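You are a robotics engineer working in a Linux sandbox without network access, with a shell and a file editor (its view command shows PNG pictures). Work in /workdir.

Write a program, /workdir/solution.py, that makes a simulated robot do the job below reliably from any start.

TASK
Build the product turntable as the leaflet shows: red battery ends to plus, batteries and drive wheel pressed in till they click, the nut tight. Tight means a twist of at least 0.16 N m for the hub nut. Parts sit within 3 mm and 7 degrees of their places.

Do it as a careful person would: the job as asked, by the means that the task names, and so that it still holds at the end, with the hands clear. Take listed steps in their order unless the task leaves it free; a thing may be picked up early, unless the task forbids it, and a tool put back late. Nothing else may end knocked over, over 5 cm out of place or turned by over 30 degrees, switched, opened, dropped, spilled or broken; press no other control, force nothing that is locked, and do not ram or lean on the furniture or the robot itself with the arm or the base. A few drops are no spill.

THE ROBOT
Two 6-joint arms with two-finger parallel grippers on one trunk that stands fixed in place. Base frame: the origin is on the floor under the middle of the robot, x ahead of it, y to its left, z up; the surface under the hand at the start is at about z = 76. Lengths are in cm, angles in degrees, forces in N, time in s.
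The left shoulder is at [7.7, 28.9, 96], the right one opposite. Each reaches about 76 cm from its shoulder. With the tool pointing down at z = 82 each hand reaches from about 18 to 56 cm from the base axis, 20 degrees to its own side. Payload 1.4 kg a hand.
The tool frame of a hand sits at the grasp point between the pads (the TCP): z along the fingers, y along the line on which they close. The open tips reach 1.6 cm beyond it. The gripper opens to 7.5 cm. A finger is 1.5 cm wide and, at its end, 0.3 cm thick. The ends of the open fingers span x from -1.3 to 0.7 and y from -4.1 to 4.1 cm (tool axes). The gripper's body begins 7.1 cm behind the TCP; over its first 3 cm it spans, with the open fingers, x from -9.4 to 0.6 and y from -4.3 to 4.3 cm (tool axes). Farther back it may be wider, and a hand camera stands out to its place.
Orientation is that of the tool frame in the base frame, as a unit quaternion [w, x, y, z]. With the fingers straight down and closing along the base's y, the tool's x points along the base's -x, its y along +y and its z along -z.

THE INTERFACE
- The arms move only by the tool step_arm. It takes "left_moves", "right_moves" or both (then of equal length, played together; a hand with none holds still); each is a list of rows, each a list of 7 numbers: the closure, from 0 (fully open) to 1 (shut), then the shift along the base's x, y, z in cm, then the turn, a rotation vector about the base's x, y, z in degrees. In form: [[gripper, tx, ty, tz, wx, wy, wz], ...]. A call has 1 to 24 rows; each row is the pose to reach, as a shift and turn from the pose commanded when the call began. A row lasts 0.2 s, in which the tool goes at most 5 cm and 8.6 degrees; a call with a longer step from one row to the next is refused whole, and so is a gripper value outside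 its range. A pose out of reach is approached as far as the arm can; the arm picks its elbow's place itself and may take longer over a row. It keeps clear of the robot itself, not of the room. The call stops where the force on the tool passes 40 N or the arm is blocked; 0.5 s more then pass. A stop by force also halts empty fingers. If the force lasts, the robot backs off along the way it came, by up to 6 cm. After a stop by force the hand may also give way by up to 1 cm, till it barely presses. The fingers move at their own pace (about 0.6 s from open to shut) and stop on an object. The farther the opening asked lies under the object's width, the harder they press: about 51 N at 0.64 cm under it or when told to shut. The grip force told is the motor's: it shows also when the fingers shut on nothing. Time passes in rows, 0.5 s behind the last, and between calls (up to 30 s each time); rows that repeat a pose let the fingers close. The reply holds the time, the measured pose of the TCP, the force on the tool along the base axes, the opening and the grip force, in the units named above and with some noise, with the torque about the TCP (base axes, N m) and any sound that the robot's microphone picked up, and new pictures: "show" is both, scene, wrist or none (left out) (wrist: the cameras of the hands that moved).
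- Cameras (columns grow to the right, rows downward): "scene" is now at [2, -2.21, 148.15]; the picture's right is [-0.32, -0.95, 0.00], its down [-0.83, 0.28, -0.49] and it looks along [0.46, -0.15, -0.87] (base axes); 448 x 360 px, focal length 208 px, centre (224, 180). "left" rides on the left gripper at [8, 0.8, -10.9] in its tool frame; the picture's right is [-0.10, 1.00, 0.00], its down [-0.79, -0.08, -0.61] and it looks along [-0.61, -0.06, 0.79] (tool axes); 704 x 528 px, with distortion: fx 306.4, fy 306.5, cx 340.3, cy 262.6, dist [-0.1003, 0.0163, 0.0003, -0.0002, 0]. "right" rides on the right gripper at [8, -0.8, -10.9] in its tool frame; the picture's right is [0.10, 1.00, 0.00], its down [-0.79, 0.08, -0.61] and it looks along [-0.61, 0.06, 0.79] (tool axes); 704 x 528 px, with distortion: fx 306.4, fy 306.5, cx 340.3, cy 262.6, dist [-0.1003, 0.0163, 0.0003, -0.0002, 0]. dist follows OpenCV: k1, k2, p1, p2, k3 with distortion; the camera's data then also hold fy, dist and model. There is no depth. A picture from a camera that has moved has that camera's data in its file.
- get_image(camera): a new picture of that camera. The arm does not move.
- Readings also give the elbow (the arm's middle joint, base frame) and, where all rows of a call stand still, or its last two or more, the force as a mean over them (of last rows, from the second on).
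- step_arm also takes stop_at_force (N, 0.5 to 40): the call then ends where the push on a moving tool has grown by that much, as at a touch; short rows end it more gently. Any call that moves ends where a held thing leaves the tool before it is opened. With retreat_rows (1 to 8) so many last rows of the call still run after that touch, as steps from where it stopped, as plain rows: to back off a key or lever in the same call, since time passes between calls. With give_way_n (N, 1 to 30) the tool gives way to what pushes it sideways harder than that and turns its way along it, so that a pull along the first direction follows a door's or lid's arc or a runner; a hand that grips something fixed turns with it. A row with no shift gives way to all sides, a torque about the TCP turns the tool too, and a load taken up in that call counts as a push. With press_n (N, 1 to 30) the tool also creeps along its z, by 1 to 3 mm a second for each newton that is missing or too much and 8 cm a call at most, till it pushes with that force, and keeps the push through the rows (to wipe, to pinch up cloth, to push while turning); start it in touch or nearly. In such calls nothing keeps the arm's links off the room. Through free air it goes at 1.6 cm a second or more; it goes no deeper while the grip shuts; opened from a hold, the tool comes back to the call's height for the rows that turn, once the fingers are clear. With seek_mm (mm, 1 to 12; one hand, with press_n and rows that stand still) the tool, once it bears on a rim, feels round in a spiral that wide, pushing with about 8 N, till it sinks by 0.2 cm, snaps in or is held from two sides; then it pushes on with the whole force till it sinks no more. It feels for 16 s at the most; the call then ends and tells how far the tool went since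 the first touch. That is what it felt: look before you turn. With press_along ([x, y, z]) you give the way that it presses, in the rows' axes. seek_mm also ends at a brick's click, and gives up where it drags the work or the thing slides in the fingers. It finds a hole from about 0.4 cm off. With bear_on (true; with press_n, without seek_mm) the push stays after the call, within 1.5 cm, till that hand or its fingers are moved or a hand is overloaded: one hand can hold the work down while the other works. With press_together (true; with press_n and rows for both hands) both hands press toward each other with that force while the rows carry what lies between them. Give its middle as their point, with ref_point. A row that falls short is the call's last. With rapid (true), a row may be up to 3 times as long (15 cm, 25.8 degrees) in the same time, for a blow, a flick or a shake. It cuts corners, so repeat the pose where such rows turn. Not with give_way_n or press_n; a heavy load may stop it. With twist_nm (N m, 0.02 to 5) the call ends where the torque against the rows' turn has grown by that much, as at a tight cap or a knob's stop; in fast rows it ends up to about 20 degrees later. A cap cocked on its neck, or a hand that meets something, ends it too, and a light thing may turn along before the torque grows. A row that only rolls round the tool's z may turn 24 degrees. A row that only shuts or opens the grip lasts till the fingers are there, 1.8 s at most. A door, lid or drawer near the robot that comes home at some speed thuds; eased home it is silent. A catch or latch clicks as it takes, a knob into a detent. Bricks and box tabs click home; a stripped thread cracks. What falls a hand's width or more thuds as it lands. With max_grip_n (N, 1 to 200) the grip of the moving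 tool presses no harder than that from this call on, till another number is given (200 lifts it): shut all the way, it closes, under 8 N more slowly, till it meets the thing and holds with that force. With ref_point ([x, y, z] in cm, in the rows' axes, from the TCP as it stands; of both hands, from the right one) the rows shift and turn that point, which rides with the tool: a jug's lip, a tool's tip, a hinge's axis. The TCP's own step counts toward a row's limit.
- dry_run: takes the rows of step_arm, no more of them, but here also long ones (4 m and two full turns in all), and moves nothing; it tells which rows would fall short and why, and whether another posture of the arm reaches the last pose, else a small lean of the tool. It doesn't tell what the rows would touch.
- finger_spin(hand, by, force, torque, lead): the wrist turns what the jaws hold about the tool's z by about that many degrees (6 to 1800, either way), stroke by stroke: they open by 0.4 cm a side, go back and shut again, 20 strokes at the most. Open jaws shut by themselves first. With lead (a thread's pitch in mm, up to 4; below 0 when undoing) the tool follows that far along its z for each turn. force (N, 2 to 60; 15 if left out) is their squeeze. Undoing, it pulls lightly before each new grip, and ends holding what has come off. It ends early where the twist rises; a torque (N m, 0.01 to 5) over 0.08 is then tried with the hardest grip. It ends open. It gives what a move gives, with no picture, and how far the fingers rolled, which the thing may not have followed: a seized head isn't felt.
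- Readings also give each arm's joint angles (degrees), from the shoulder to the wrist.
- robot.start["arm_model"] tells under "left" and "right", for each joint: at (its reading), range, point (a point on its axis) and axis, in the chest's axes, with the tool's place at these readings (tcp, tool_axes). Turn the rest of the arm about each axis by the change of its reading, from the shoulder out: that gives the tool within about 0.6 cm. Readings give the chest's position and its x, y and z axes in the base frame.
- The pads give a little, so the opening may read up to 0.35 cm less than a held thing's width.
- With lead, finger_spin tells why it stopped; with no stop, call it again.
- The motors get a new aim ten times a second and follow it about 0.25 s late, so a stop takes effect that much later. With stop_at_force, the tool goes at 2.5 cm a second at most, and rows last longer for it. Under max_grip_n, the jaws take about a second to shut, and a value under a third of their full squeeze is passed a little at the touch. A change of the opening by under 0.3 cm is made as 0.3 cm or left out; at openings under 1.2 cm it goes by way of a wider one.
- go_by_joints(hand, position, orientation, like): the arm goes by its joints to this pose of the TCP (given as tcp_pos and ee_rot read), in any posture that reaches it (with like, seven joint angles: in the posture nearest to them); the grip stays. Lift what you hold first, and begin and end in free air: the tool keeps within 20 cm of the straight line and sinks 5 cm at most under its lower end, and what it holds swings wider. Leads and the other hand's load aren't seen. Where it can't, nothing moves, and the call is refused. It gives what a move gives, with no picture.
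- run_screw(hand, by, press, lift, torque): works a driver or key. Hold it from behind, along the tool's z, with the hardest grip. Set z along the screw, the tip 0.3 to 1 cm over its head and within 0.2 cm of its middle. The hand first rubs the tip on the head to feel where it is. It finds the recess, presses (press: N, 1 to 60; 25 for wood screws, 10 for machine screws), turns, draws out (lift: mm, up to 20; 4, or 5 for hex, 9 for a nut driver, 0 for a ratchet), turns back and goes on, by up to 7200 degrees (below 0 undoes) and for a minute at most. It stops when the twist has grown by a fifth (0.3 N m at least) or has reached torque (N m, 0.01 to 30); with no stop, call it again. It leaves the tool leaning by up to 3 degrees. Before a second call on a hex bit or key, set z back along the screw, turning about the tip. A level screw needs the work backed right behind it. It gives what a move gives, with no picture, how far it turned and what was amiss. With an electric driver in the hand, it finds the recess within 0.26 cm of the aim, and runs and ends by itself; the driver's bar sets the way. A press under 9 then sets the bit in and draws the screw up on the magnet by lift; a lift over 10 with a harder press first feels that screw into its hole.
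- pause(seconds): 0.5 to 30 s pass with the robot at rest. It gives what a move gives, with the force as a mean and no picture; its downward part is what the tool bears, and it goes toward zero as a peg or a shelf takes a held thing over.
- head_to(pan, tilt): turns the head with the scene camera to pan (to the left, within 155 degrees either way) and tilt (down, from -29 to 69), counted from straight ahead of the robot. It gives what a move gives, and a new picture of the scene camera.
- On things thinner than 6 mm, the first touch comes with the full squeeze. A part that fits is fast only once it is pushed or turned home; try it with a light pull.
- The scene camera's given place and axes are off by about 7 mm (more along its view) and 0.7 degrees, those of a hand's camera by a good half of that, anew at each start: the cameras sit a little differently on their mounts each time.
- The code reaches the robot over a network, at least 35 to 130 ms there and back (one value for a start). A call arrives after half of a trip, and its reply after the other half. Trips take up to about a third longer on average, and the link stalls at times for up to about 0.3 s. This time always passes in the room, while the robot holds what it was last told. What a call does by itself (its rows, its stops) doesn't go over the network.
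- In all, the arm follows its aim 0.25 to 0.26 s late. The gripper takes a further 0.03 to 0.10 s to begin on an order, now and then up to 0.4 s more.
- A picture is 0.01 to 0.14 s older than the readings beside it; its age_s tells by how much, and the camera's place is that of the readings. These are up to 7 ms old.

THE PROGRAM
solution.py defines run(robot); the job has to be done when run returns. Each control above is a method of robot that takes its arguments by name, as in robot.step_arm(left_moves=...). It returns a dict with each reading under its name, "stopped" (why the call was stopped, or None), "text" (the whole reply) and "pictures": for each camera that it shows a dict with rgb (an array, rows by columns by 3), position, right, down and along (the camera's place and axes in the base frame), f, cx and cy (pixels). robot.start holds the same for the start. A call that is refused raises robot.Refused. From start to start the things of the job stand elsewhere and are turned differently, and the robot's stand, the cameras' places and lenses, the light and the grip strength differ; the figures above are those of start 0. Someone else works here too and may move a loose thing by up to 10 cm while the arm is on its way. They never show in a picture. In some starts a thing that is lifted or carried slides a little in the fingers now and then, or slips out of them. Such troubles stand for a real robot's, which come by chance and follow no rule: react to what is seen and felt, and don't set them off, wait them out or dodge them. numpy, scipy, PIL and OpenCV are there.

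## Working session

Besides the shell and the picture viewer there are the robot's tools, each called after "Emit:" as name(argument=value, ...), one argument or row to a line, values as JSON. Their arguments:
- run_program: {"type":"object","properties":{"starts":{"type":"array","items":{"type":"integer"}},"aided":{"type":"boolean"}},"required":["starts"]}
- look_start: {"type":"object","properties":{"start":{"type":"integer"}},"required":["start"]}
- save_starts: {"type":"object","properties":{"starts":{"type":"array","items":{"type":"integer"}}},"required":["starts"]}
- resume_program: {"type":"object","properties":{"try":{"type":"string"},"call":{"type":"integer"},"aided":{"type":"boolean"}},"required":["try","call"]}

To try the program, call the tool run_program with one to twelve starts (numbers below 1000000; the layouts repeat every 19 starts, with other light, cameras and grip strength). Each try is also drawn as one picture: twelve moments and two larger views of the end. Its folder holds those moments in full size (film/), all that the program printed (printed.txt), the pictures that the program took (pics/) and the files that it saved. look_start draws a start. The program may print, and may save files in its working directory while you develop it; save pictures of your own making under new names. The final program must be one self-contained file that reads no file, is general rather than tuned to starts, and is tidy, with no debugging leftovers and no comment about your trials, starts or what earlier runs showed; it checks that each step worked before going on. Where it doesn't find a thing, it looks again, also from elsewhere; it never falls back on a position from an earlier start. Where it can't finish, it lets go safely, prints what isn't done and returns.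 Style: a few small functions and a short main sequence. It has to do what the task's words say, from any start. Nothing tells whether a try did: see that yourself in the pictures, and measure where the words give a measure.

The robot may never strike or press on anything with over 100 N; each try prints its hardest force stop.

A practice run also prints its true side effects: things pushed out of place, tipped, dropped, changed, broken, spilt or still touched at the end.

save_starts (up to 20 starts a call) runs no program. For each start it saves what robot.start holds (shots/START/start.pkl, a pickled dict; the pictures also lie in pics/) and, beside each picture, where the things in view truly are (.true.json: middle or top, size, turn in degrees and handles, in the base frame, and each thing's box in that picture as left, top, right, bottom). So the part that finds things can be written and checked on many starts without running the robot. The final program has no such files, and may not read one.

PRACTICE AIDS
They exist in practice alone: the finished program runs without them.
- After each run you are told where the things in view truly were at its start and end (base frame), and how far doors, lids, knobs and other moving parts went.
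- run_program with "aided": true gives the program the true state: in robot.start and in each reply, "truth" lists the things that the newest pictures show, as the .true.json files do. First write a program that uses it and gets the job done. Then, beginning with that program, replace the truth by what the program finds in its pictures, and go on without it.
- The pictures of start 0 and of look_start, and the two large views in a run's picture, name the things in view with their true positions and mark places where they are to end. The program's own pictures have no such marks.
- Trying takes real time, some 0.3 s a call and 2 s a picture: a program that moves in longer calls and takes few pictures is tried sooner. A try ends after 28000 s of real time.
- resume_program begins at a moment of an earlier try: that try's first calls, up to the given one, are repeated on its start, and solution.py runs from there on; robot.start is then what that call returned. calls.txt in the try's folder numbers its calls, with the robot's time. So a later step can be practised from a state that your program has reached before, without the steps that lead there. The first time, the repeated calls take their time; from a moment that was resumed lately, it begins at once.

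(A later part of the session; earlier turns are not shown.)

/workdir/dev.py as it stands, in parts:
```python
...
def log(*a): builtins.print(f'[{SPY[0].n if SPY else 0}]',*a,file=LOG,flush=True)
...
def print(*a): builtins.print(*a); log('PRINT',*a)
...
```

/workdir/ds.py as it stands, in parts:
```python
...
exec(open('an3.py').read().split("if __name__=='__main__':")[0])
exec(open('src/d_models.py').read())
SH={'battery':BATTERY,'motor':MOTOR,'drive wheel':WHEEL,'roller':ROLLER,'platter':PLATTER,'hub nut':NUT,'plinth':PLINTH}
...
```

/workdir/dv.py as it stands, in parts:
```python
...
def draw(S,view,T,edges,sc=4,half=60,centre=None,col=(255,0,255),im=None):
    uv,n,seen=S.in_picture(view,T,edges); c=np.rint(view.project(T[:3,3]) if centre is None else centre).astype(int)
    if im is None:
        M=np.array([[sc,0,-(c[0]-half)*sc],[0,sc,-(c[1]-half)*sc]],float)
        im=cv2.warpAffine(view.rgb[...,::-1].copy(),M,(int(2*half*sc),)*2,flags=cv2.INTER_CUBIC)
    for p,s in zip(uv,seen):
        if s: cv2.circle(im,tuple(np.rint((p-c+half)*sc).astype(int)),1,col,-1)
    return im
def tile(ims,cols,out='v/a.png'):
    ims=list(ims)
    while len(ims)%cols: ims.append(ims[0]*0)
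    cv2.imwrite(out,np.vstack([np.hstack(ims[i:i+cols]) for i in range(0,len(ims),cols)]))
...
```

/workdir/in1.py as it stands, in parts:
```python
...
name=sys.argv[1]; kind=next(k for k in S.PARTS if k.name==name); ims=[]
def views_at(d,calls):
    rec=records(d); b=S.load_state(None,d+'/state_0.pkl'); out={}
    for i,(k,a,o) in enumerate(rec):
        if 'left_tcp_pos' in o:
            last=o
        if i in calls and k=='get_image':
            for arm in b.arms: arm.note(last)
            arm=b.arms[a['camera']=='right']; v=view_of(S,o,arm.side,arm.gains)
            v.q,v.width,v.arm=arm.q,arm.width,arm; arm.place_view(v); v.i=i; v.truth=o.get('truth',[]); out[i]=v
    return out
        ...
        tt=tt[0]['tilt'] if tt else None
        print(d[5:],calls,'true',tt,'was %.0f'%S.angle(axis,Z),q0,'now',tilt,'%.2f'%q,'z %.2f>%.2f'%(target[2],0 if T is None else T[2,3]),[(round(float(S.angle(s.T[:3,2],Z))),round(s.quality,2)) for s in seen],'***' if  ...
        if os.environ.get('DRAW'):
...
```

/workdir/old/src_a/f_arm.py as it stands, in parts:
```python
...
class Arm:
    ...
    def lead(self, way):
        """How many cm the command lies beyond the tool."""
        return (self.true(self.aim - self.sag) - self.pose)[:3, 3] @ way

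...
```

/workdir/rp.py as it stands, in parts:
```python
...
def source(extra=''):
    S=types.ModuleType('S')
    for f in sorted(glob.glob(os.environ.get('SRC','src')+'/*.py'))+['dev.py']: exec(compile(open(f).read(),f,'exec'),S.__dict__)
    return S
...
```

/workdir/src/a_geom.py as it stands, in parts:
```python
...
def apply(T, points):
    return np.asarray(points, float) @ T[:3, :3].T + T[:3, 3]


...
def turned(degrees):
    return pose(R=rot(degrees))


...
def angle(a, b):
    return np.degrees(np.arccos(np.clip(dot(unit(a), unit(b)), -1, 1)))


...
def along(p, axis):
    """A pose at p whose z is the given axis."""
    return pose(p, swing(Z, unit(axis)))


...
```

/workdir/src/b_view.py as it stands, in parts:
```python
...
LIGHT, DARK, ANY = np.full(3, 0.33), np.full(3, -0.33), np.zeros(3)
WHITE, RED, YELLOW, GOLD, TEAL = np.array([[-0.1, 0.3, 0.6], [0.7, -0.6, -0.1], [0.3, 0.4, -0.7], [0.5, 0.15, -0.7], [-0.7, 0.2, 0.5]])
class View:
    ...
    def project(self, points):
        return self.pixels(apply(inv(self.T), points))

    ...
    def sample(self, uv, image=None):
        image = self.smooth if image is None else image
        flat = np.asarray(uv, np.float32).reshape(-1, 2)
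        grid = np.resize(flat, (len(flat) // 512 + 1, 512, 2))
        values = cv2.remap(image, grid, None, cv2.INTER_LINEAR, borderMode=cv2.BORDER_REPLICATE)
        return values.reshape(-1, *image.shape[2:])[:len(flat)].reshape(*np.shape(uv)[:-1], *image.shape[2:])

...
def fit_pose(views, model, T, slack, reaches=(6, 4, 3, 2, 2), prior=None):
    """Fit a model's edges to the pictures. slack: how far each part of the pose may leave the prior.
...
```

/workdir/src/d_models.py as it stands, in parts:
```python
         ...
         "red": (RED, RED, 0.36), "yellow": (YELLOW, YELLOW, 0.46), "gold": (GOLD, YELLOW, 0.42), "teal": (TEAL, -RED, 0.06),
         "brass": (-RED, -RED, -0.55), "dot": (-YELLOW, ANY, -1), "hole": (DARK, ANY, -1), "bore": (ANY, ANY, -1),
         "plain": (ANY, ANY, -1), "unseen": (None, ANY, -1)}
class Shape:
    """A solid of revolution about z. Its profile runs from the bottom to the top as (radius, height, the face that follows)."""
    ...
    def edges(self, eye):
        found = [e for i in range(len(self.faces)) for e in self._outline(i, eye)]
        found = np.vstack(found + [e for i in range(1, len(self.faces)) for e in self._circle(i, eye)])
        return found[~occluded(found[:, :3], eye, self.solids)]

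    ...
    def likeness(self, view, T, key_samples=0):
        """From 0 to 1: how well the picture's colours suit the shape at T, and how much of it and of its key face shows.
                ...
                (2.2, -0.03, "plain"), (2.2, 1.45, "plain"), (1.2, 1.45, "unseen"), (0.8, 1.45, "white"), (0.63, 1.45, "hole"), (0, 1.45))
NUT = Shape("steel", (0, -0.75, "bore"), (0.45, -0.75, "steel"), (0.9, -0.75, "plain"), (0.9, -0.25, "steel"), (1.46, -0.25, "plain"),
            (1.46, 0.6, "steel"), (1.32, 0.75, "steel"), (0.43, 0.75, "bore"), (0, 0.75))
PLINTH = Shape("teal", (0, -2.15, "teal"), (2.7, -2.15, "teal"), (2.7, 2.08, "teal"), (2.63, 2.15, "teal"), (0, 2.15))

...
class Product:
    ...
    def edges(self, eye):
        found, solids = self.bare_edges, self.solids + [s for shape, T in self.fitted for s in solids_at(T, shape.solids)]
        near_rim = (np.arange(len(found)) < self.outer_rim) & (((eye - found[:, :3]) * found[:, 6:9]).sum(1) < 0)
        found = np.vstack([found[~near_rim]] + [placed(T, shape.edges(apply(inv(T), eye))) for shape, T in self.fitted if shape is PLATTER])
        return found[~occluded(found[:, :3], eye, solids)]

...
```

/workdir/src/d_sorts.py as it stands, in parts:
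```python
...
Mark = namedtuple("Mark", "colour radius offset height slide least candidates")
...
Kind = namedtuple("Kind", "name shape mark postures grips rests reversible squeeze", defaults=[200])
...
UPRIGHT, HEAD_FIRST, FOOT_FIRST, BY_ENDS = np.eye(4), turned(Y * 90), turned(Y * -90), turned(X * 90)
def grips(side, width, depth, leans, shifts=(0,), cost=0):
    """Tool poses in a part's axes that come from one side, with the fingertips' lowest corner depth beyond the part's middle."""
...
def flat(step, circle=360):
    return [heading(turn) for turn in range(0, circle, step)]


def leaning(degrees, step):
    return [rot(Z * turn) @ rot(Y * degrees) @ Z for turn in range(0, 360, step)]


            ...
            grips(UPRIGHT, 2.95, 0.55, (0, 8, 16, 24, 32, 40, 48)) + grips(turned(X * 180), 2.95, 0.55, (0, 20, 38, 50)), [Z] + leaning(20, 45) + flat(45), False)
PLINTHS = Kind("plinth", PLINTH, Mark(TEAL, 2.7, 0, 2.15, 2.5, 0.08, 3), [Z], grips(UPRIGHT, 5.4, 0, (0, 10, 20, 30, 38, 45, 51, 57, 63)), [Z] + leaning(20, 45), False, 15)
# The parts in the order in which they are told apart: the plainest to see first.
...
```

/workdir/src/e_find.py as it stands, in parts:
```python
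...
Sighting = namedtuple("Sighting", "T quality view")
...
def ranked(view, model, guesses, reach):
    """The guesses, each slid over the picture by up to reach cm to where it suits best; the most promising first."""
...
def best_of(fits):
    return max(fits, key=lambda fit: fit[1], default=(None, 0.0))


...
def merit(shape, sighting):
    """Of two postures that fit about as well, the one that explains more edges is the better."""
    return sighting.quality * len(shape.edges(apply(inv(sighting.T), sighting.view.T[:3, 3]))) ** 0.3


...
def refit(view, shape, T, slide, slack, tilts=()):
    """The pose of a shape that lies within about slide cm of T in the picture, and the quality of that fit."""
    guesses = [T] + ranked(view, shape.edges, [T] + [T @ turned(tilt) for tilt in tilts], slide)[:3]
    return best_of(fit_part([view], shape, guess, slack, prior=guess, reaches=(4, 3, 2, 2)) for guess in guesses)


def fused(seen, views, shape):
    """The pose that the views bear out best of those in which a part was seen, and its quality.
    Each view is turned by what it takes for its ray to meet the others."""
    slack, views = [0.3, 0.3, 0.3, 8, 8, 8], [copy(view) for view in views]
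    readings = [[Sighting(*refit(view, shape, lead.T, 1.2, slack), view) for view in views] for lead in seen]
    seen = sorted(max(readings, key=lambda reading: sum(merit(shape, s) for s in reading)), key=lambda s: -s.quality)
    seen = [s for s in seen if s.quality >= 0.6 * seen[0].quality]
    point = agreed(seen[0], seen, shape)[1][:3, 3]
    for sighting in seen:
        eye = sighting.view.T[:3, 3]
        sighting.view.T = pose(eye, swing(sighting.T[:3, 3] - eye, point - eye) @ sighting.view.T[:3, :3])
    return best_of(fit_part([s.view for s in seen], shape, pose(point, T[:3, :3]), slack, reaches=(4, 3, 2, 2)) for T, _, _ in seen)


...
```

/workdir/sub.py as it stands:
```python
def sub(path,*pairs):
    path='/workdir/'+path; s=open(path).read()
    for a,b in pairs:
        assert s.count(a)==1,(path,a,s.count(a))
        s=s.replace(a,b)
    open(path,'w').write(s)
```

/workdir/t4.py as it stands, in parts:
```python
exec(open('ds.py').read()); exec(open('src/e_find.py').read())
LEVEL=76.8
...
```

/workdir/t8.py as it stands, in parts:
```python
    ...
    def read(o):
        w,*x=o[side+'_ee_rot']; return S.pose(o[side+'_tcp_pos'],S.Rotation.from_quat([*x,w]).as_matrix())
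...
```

View /workdir/v/a.png

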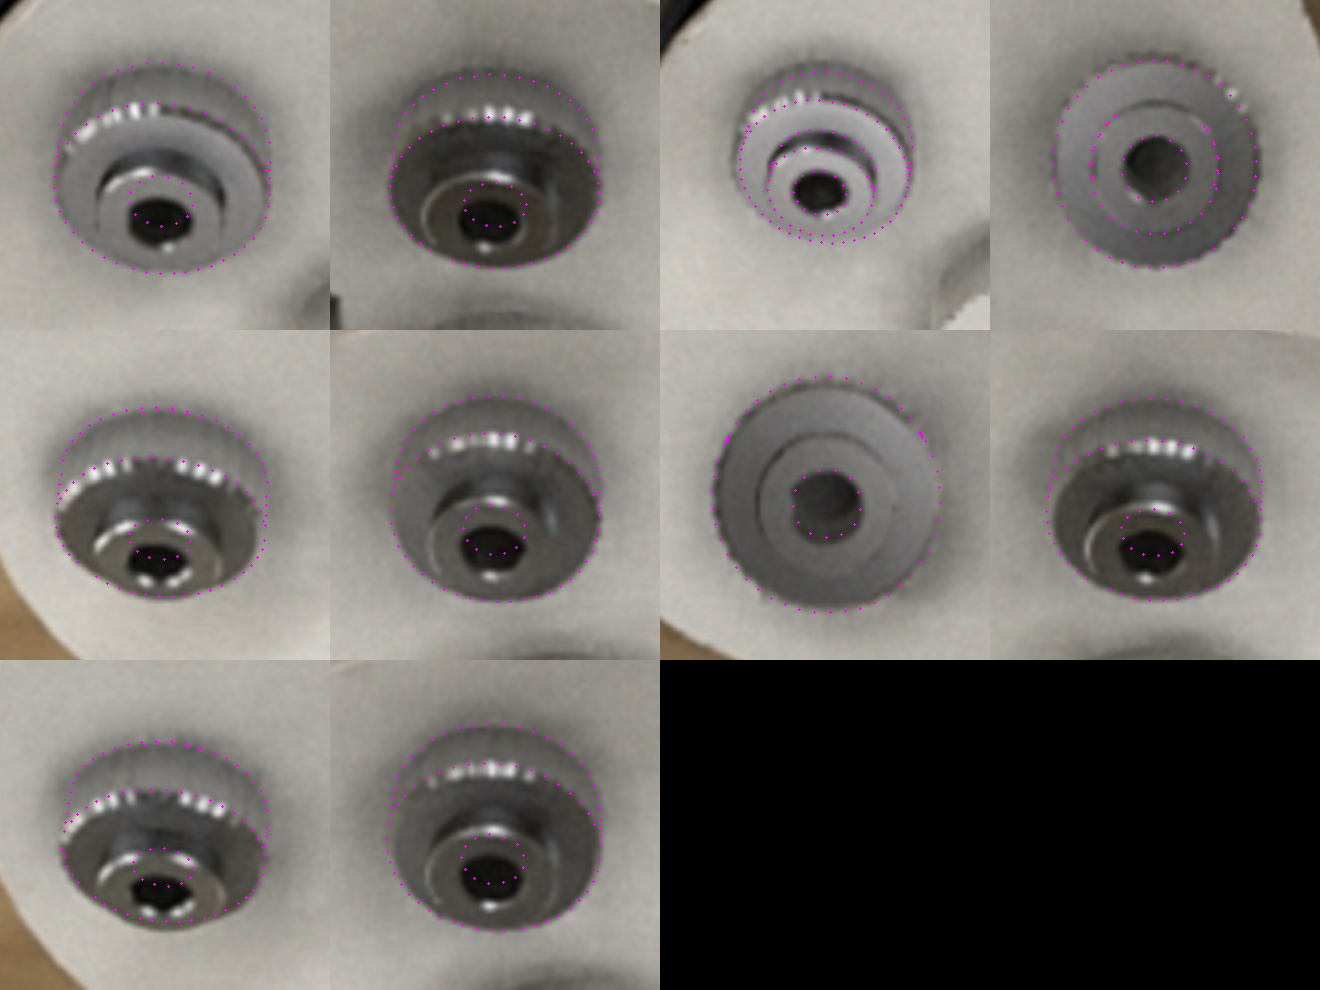

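```bash
cd /workdir && cp -r src old/src_037b 2>/dev/null; (N=2 python3 in1.py 'hub nut' '03[2-7]_start*' > v/nut_before.txt 2>&1 &) ; cp -r src /tmp/src_b && python3 - <<'E'
from sub import sub
sub('/tmp/src_b/d_models.py',('(0.9, -0.25, "steel"), (1.46, -0.25, "plain"),\n            (1.46, 0.6, "steel")','(0.9, -0.25, "steel"), (1.32, -0.25, "steel"),\n            (1.46, -0.1, "plain"), (1.46, 0.6, "steel")'))
E
SRC=/tmp/src_b CALLS=840,900 DRAW=4 python3 in1.py 'hub nut' 037_start105; sleep 100; cat v/nut_before.txt
```

```text
037_start105 [845, 847] true 180 was 179 0.62 now 2 0.77 z 82.73>82.69 [(0, 0.89), (4, 0.6)] ***
037_start105 [853, 855] true 180 was 178 0.69 now 177 0.68 z 82.51>82.70 [(176, 0.68), (175, 0.75)] 
037_start105 [862, 864] true 180 was 2 0.75 now 2 0.75 z 82.33>82.32 [(1, 0.72), (1, 0.84)] ***
037_start105 [885, 887] true 180 was 178 0.61 now 1 0.75 z 82.86>82.87 [(3, 0.82), (0, 0.76)] ***
037_start105 [893, 895] true 180 was 2 0.76 now 2 0.75 z 82.29>82.28 [(1, 0.64), (0, 0.81)] ***
032_start50 [595, 597] true 0 was 3 0.75 now 3 0.66 z 76.77>76.75 [(6, 0.69), (2, 0.76)] 
034_start59 [505, 507] true 31 was 34 0.71 now 29 0.71 z 77.33>77.31 [(30, 0.67), (36, 0.86)] 
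034_start62 [384, 386] true 0 was 1 0.77 now 2 0.77 z 77.65>77.68 [(0, 0.86), (5, 0.6)] 
034_start64 [1329, 1331] true 0 was 1 0.67 now 1 0.67 z 77.85>77.88 [(3, 0.7), (2, 0.68)] 
034_start64 [1341, 1343] true 0 was 2 0.62 now 2 0.63 z 77.92>77.93 [(3, 0.71), (2, 0.63)] 
034_start65 [465, 467] true 0 was 1 0.74 now 1 0.75 z 77.89>77.92 [(1, 0.7), (2, 0.8)] 
034_start66 [649, 651] true 0 was 2 0.77 now 2 0.77 z 77.80>77.82 [(2, 0.7), (3, 0.85)] 
034_start70 [660, 662] true 0 was 1 0.82 now 0 0.82 z 77.57>77.57 [(2, 0.8), (1, 0.83)] 
034_start71 [864, 866] true 0 was 4 0.58 now 4 0.58 z 77.90>77.96 [(4, 0.66), (4, 0.53)] 
036_start76 [408, 410] true 0 was 1 0.76 now 1 0.76 z 77.64>77.65 [(2, 0.87), (1, 0.67)] 
036_start79 [523, 525] true 0 was 1 0.67 now 1 0.67 z 77.39>77.39 [(3, 0.7), (3, 0.75)] 
036_start79 [556, 558] true 0 was 3 0.67 now 3 0.73 z 77.74>77.99 [(3, 0.64), (3, 0.86)] 
036_start82 [384, 386] true 0 was 2 0.73 now 2 0.73 z 77.47>77.45 [(0, 0.74), (3, 0.73)] 
036_start86 [781, 783] true 10 was 13 0.79 now 13 0.78 z 77.18>77.18 [(12, 0.85), (9, 0.74)] 
036_start87 [690, 692] true 9 was 9 0.83 now 9 0.83 z 77.15>77.15 [(7, 0.84), (8, 0.85)] 
036_start88 [358, 360] true 0 was 1 0.75 now 1 0.74 z 76.97>76.95 [(2, 0.66), (2, 0.8)] 
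036_start91 [432, 434] true 0 was 2 0.78 now 2 0.78 z 77.50>77.52 [(2, 0.73), (2, 0.83)] 
036_start92 [376, 378] true 0 was 1 0.68 now 0 0.72 z 77.66>77.73 [(1, 0.79), (2, 0.69)] 
036_start93 [668, 670] true 0 was 3 0.63 now 3 0.63 z 77.65>77.66 [(2, 0.63), (4, 0.67)] 
036_start94 [484, 486] true 40 was 40 0.67 now 40 0.69 z 77.31>77.32 [(35, 0.66), (40, 0.69)] 
037_start100 [367, 369] true 0 was 1 0.75 now 0 0.75 z 77.62>77.63 [(1, 0.84), (1, 0.67)] 
037_start105 [721, 723] true 10 was 24 0.56 now 25 0.57 z 76.76>76.69 [(27, 0.54), (32, 0.72)] ***
037_start105 [775, 777] true None was 37 0.31 now 6 0.55 z 85.59>84.87 [(7, 0.5), (32, 0.36)] 
037_start106 [585, 587] true 9 was 9 0.92 now 9 0.92 z 77.05>77.05 [(7, 0.9), (9, 0.93)] 
037_start112 [556, 558] true 0 was 1 0.7 now 1 0.70 z 77.89>77.94 [(2, 0.68), (2, 0.75)] 
037_start113 [433, 435] true 40 was 40 0.79 now 39 0.79 z 77.37>77.40 [(39, 0.81), (39, 0.78)] 
037_start96 [334, 336] true 0 was 3 0.74 now 2 0.76 z 78.01>78.04 [(2, 0.68), (3, 0.81)] 
037_start98 [402, 404] true 0 was 0 0.82 now 0 0.81 z 77.45>77.45 [(2, 0.86), (2, 0.84)] 
037_start99 [428, 430] true 0 was 1 0.8 now 1 0.80 z 77.70>77.70 [(1, 0.83), (2, 0.77)] Traceback (most recent call last):
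  File "<stdin>", line 2, in <module>
  File "/workdir/sub.py", line 2, in sub
    path='/workdir/'+path; s=open(path).read()
                             ~~~~^^^^^^
FileNotFoundError: [Errno 2] No such file or directory: '/workdir//tmp/src_b/d_models.py'
```

```bash
cd /workdir && python3 - <<'E'
from sub import sub
sub('src/d_models.py',('(0.9, -0.25, "steel"), (1.46, -0.25, "plain"),\n            (1.46, 0.6, "steel")','(0.9, -0.25, "steel"), (1.32, -0.25, "steel"),\n            (1.46, -0.1, "plain"), (1.46, 0.6, "steel")'))
E
CALLS=840,900 DRAW=4 python3 in1.py 'hub nut' 037_start105
cat > t50.py <<'E'
from dv import *
S=source(); Z=S.Z; S.log=lambda *a:None
exec(open('in1.py').read().split("def views_at")[1].split("lo,hi")[0].join(["def views_at",""]))
V=views_at('runs/037_start105',{845,847,853,855,862,864,885,887,893,895}); ims=[]
for c,v in V.items():
    out=[]
    for axis in (Z,-Z):
        T0=S.along([52,-1.9,82.5],axis)
        g=S.ranked(v,S.NUT.edges,[T0],2.5)
        fits=[S.fit_pose([v],S.NUT.edges,T,[.3,.3,.3,6,6,6],reaches=(4,3,2)) for T in g]+[S.refit(v,S.NUT,g[0],.5,[.5,.5,.5,6,6,6])]
        T,q=S.best_of(fits); e=S.NUT.edges(S.apply(S.inv(T),v.T[:3,3]))
        ring=S.apply(T,np.vstack([S.ring(r,.75,.15) for r in (.6,.75,.9,1.05)])); uv=v.project(ring)
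        grad=np.hypot(*[(v.sample(uv+d)-v.sample(uv-d)).mean(1) for d in ([1,0],[0,1])])
        out.append((round(q,2),round(S.NUT.likeness(v,T),2),len(e),round(q*len(e)**.3,2),np.percentile(grad,[50,75,90]).round()))
        if axis[2]<0: ims.append(draw(S,v,T,e,sc=4,half=41.25))
    print(c,out)
tile(ims,4)
E
python3 t50.py
```

```text
037_start105 [845, 847] true 180 was 179 0.62 now 2 0.72 z 82.73>82.76 [(1, 0.85), (3, 0.63)] ***
037_start105 [853, 855] true 180 was 178 0.69 now 171 0.73 z 82.51>82.68 [(35, 0.74), (173, 0.77)] ***
037_start105 [862, 864] true 180 was 2 0.75 now 1 0.59 z 82.33>82.33 [(2, 0.63), (1, 0.8)] ***
037_start105 [885, 887] true 180 was 178 0.61 now 4 0.62 z 82.86>82.95 [(3, 0.84), (1, 0.67)] ***
037_start105 [893, 895] true 180 was 2 0.76 now 2 0.59 z 82.29>82.38 [(0, 0.59), (1, 0.75)] ***
845 [(0.55, 1, 87, 2.12, array([15., 31., 51.])), (0.68, 1, 126, 2.88, array([17., 35., 56.]))]
847 [(0.62, 1, 85, 2.34, array([ 7., 13., 27.])), (0.64, 1, 126, 2.71, array([11., 23., 46.]))]
853 [(0.54, 1, 81, 2.03, array([19., 46., 65.])), (0.68, 1, 124, 2.87, array([22., 45., 66.]))]
855 [(0.78, 1, 64, 2.72, array([ 5.,  8., 11.])), (0.77, 1, 111, 3.16, array([ 6.,  9., 13.]))]
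862 [(0.63, 1, 92, 2.45, array([15., 44., 67.])), (0.61, 1, 119, 2.56, array([11., 30., 51.]))]
864 [(0.79, 1, 82, 2.97, array([ 9., 19., 35.])), (0.7, 1, 126, 3.0, array([11., 25., 42.]))]
885 [(0.84, 1, 64, 2.93, array([ 5.,  8., 12.])), (0.69, 1, 90, 2.67, array([ 5.,  9., 19.]))]
887 [(0.62, 1, 87, 2.35, array([12., 25., 38.])), (0.64, 1, 124, 2.74, array([11., 24., 44.]))]
893 [(0.64, 1, 89, 2.46, array([ 9., 27., 53.])), (0.64, 1, 117, 2.67, array([10., 21., 47.]))]
895 [(0.74, 1, 83, 2.79, array([ 8., 15., 37.])), (0.63, 1, 127, 2.71, array([11., 26., 43.]))]
```

View /workdir/v/a.png

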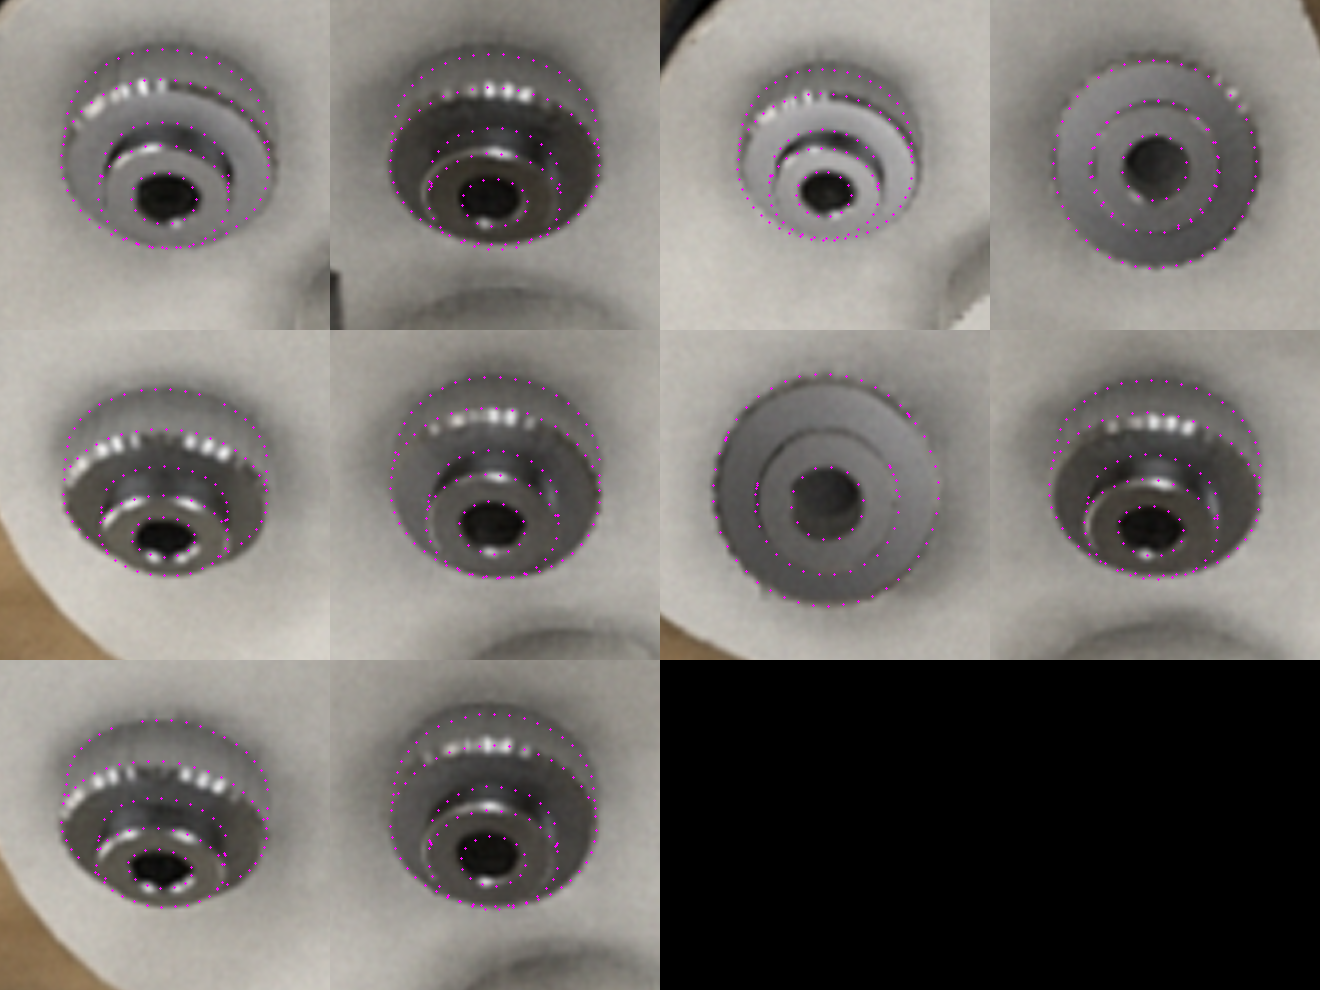

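```bash
cd /workdir && python3 - <<'E'
from sub import sub
sub('src/e_find.py',
('''    readings = [[Sighting(*refit(view, shape, lead.T, 1.2, slack), view) for view in views] for lead in seen]
''','''    readings = [[Sighting(*refit(view, shape, lead.T @ turned(X * flip), 1.2, slack), view) for view in views] for lead in seen for flip in (0, 180)]
    log('readings', [(round(float(angle(r[0].T[:3, 2], Z))), round(sum(merit(shape, s) for s in r), 1)) for r in readings])
'''),
('of those in which a part was seen, and its quality.','of those in which a part was seen, either end first, and its quality.'),
('** 0.3','** 0.4'))
sub('src/d_models.py',
('PLINTH = Shape("teal", (0, -2.15, "teal"), (2.7, -2.15, "teal")','PLINTH = Shape("teal", (0, -2.15, "hollow"), (2.26, -2.15, "teal"), (2.7, -2.15, "teal")'),
('"hole": (DARK, ANY, -1),','"hole": (DARK, ANY, -1), "hollow": (TEAL + DARK, ANY, -1),'))
sub('src/d_sorts.py',
('''PLINTHS = Kind("plinth", PLINTH, Mark(TEAL, 2.7, 0, 2.15, 2.5, 0.08, 3), [Z], grips(UPRIGHT, 5.4, 0, (0, 10, 20, 30, 38, 45, 51, 57, 63)), [Z] + leaning(20, 45), False, 15)''',
'''PLINTHS = Kind("plinth", PLINTH, Mark(TEAL, 2.7, 0, 2.15, 2.5, 0.08, 3), [Z, -Z] + flat(30),
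               grips(UPRIGHT, 5.4, 0.5, (0, 10, 20, 30, 38, 45, 51, 57, 63))
               + [g for side in (HEAD_FIRST, FOOT_FIRST) for g in grips(side, 5.4, 0.7, (0, 20, 38, 50), cost=1)],
               [Z] + leaning(20, 45) + flat(45), False, 35)'''))
E
sed -i 's/S.log=lambda \*a:None/LAST=[]; S.log=lambda *a:LAST.append(a)/; s/,flush=True)/,LAST[-1][1] if os.environ.get("R") and LAST else "",flush=True)/' in1.py
(R=1 N=2 python3 in1.py 'hub nut' '03[2-7]_start*' > v/nut_after.txt 2>&1 &) ; R=1 CALLS=840,900 python3 in1.py 'hub nut' 037_start105;  R=1 N=4 DRAW=2 python3 in1.py plinth 037_start113 '037_start9*'; sleep 130; cat v/nut_after.txt | cut -c1-200
```

```text
037_start105 [845, 847] true 180 was 179 0.62 now 178 0.66 z 82.73>83.20 [(1, 0.85), (3, 0.63)]  [(1, 8.6), (179, 10.0), (3, 7.1), (179, 8.6)]
037_start105 [853, 855] true 180 was 178 0.69 now 171 0.73 z 82.51>82.68 [(35, 0.74), (173, 0.77)] *** [(37, 6.6), (145, 6.9), (171, 9.7), (4, 8.1)]
037_start105 [862, 864] true 180 was 2 0.75 now 179 0.60 z 82.33>82.71 [(2, 0.63), (1, 0.8)]  [(1, 7.0), (169, 8.2), (3, 8.2), (178, 9.3)]
037_start105 [885, 887] true 180 was 178 0.61 now 178 0.67 z 82.86>83.28 [(3, 0.84), (1, 0.67)]  [(4, 7.7), (177, 8.5), (4, 8.4), (178, 8.9)]
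037_start105 [893, 895] true 180 was 2 0.76 now 178 0.63 z 82.29>82.73 [(0, 0.59), (1, 0.75)]  [(0, 8.1), (178, 8.9), (1, 8.2), (178, 9.5)]
037_start113 [696, 698] true 0 was 1 0.84 now 1 0.83 z 79.21>79.20 [(0, 0.95), (1, 1.0)]  [(0, 13.8), (180, 10.8), (0, 13.8), (180, 10.7)]
037_start113 [729, 731] true 180 was 0 0.8 now 179 0.88 z 79.15>79.06 [(179, 0.92), (179, 0.97)]  [(179, 15.8), (0, 13.3), (179, 15.8), (0, 13.3)]
037_start113 [935, 937] true 180 was 1 0.74 now 180 0.83 z 79.20>79.11 [(179, 0.92), (179, 0.97)]  [(179, 15.8), (1, 13.3), (179, 15.8), (1, 13.3)]
037_start113 [1158, 1160] true 180 was 1 0.73 now 180 0.83 z 79.13>79.07 [(179, 0.87), (179, 0.94)]  [(179, 15.2), (1, 12.7), (179, 15.2), (1, 12.7)]
037_start96 [608, 610] true 0 was 1 0.93 now 1 0.94 z 78.97>78.98 [(0, 0.98), (0, 1.0)]  [(0, 14.0), (180, 10.9), (0, 14.0), (180, 10.9)]
037_start98 [651, 653] true 0 was 1 0.86 now 0 0.85 z 79.38>79.38 [(0, 0.99), (1, 0.99)]  [(0, 14.0), (177, 11.3), (0, 14.0), (177, 11.3)]
037_start99 [744, 746] true 13 was 13 1.0 now 13 1.00 z 78.84>78.84 [(13, 1.0), (12, 1.0)]  [(13, 14.2), (168, 11.3), (13, 14.2), (168, 11.3)]
037_start99 [768, 770] true 0 was 0 0.97 now 0 0.97 z 78.83>78.83 [(1, 0.96), (0, 1.0)]  [(0, 13.8), (180, 10.8), (0, 13.8), (180, 10.7)]
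032_start50 [595, 597] true 0 was 3 0.75 now 4 0.70 z 76.77>76.68 [(6, 0.71), (1, 0.78)]  [(9, 8.6), (166, 5.9), (6, 8.2), (168, 5.8)]
034_start59 [505, 507] true 31 was 34 0.71 now 30 0.69 z 77.33>77.39 [(30, 0.65), (35, 0.86)]  [(30, 8.7), (149, 6.1), (31, 8.0), (138, 4.9)]
034_start62 [384, 386] true 0 was 1 0.77 now 1 0.79 z 77.65>77.74 [(1, 0.84), (1, 0.73)]  [(2, 9.2), (175, 5.0), (1, 9.1), (175, 4.5)]
034_start64 [1329, 1331] true 0 was 1 0.67 now 1 0.65 z 77.85>77.86 [(3, 0.71), (2, 0.68)]  [(4, 7.6), (177, 5.6), (3, 8.0), (178, 5.5)]
034_start64 [1341, 1343] true 0 was 2 0.62 now 2 0.60 z 77.92>77.93 [(3, 0.7), (3, 0.67)]  [(4, 7.6), (177, 5.7), (3, 7.6), (177, 5.5)]
034_start65 [465, 467] true 0 was 1 0.74 now 1 0.71 z 77.89>78.03 [(0, 0.71), (1, 0.7)]  [(1, 8.8), (179, 5.4), (0, 8.8), (180, 5.6)]
034_start66 [649, 651] true 0 was 2 0.77 now 1 0.67 z 77.80>77.98 [(1, 0.66), (1, 0.75)]  [(2, 8.8), (176, 5.7), (2, 8.8), (176, 5.7)]
034_start70 [660, 662] true 0 was 1 0.82 now 2 0.81 z 77.57>77.65 [(1, 0.78), (1, 0.83)]  [(2, 9.3), (175, 5.0), (2, 9.4), (179, 5.1)]
034_start71 [864, 866] true 0 was 4 0.58 now 4 0.55 z 77.90>78.02 [(3, 0.61), (2, 0.51)]  [(4, 6.8), (175, 3.3), (4, 6.6), (175, 3.3)]
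036_start76 [408, 410] true 0 was 1 0.76 now 1 0.75 z 77.64>77.72 [(2, 0.85), (1, 0.66)]  [(3, 8.8), (179, np.float64(5.0)), (2, 8.8), (179, np.float64(5.0))]
036_start79 [523, 525] true 0 was 1 0.67 now 2 0.62 z 77.39>77.38 [(2, 0.69), (3, 0.76)]  [(2, 8.4), (177, 6.6), (3, 8.6), (177, 6.3)]
036_start79 [556, 558] true 0 was 3 0.67 now 3 0.70 z 77.74>78.01 [(2, 0.58), (2, 0.81)]  [(2, 8.0), (178, 5.7), (2, 8.0), (178, 5.8)]
036_start82 [384, 386] true 0 was 2 0.73 now 2 0.69 z 77.47>77.52 [(1, 0.74), (2, 0.69)]  [(2, 8.3), (179, np.float64(4.5)), (2, 8.4), (178, 4.8)]
036_start86 [781, 783] true 10 was 13 0.79 now 13 0.77 z 77.18>77.22 [(12, 0.83), (8, 0.74)]  [(15, 9.2), (163, 5.9), (14, 9.0), (166, 6.2)]
036_start87 [690, 692] true 9 was 9 0.83 now 9 0.81 z 77.15>77.23 [(8, 0.83), (8, 0.82)]  [(9, 9.4), (172, 6.7), (9, 9.4), (172, 6.6)]
036_start88 [358, 360] true 0 was 1 0.75 now 1 0.74 z 76.97>77.05 [(1, 0.67), (2, 0.81)]  [(1, 8.6), (174, 4.5), (0, 8.7), (174, 4.5)]
036_start91 [432, 434] true 0 was 2 0.78 now 1 0.77 z 77.50>77.58 [(1, 0.71), (2, 0.81)]  [(1, 8.8), (178, 6.1), (1, 8.8), (177, 6.3)]
036_start92 [376, 378] true 0 was 1 0.68 now 1 0.72 z 77.66>77.79 [(1, 0.76), (1, 0.69)]  [(2, 8.4), (176, np.float64(4.5)), (1, 8.4), (177, 4.5)]
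036_start93 [668, 670] true 0 was 3 0.63 now 2 0.63 z 77.65>77.77 [(1, 0.62), (3, 0.67)]  [(1, 7.5), (172, 5.2), (1, 7.5), (178, 5.0)]
036_start94 [484, 486] true 40 was 40 0.67 now 39 0.69 z 77.31>77.44 [(35, 0.62), (39, 0.66)]  [(36, 7.7), (143, 4.9), (41, 8.3), (143, 5.0)]
037_start100 [367, 369] true 0 was 1 0.75 now 1 0.76 z 77.62>77.71 [(1, 0.85), (1, 0.68)]  [(1, 8.8), (180, 5.7), (1, 8.8), (180, np.float64(4.9))]
037_start105 [721, 723] true 10 was 24 0.56 now 26 0.58 z 76.76>76.60 [(27, 0.55), (32, 0.71)] *** [(24, 6.7), (154, 5.3), (28, 6.9), (151, 5.0)]
037_start105 [775, 777] true None was 37 0.31 now 173 0.49 z 85.59>84.97 [(8, 0.54), (3, 0.36)]  [(9, 4.8), (174, 5.2), (4, 4.8), (177, 5.2)]
037_start106 [585, 587] true 9 was 9 0.92 now 10 0.85 z 77.05>77.17 [(8, 0.86), (9, 0.86)]  [(9, 10.0), (171, 7.3), (9, 10.0), (172, 7.2)]
037_start112 [556, 558] true 0 was 1 0.7 now 1 0.71 z 77.89>77.99 [(1, 0.68), (1, 0.75)]  [(1, 8.2), (178, 5.7), (1, 8.3), (178, 5.8)]
037_start113 [433, 435] true 40 was 40 0.79 now 39 0.69 z 77.37>77.47 [(39, 0.7), (38, 0.68)]  [(40, 8.4), (141, 5.0), (40, 8.4), (143, 5.9)]
037_start96 [334, 336] true 0 was 3 0.74 now 2 0.77 z 78.01>78.10 [(2, 0.73), (2, 0.8)]  [(2, 9.0), (178, 5.8), (4, 8.3), (175, 5.8)]
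037_start98 [402, 404] true 0 was 0 0.82 now 2 0.69 z 77.45>77.51 [(2, 0.81), (2, 0.82)]  [(2, 9.8), (178, 6.2), (2, 9.7), (178, 6.8)]
037_start99 [428, 430] true 0 was 1 0.8 now 1 0.72 z 77.70>77.74 [(1, 0.77), (1, 0.74)]  [(1, 9.2), (178, 5.8), (1, 9.1), (178, 5.8)]
```

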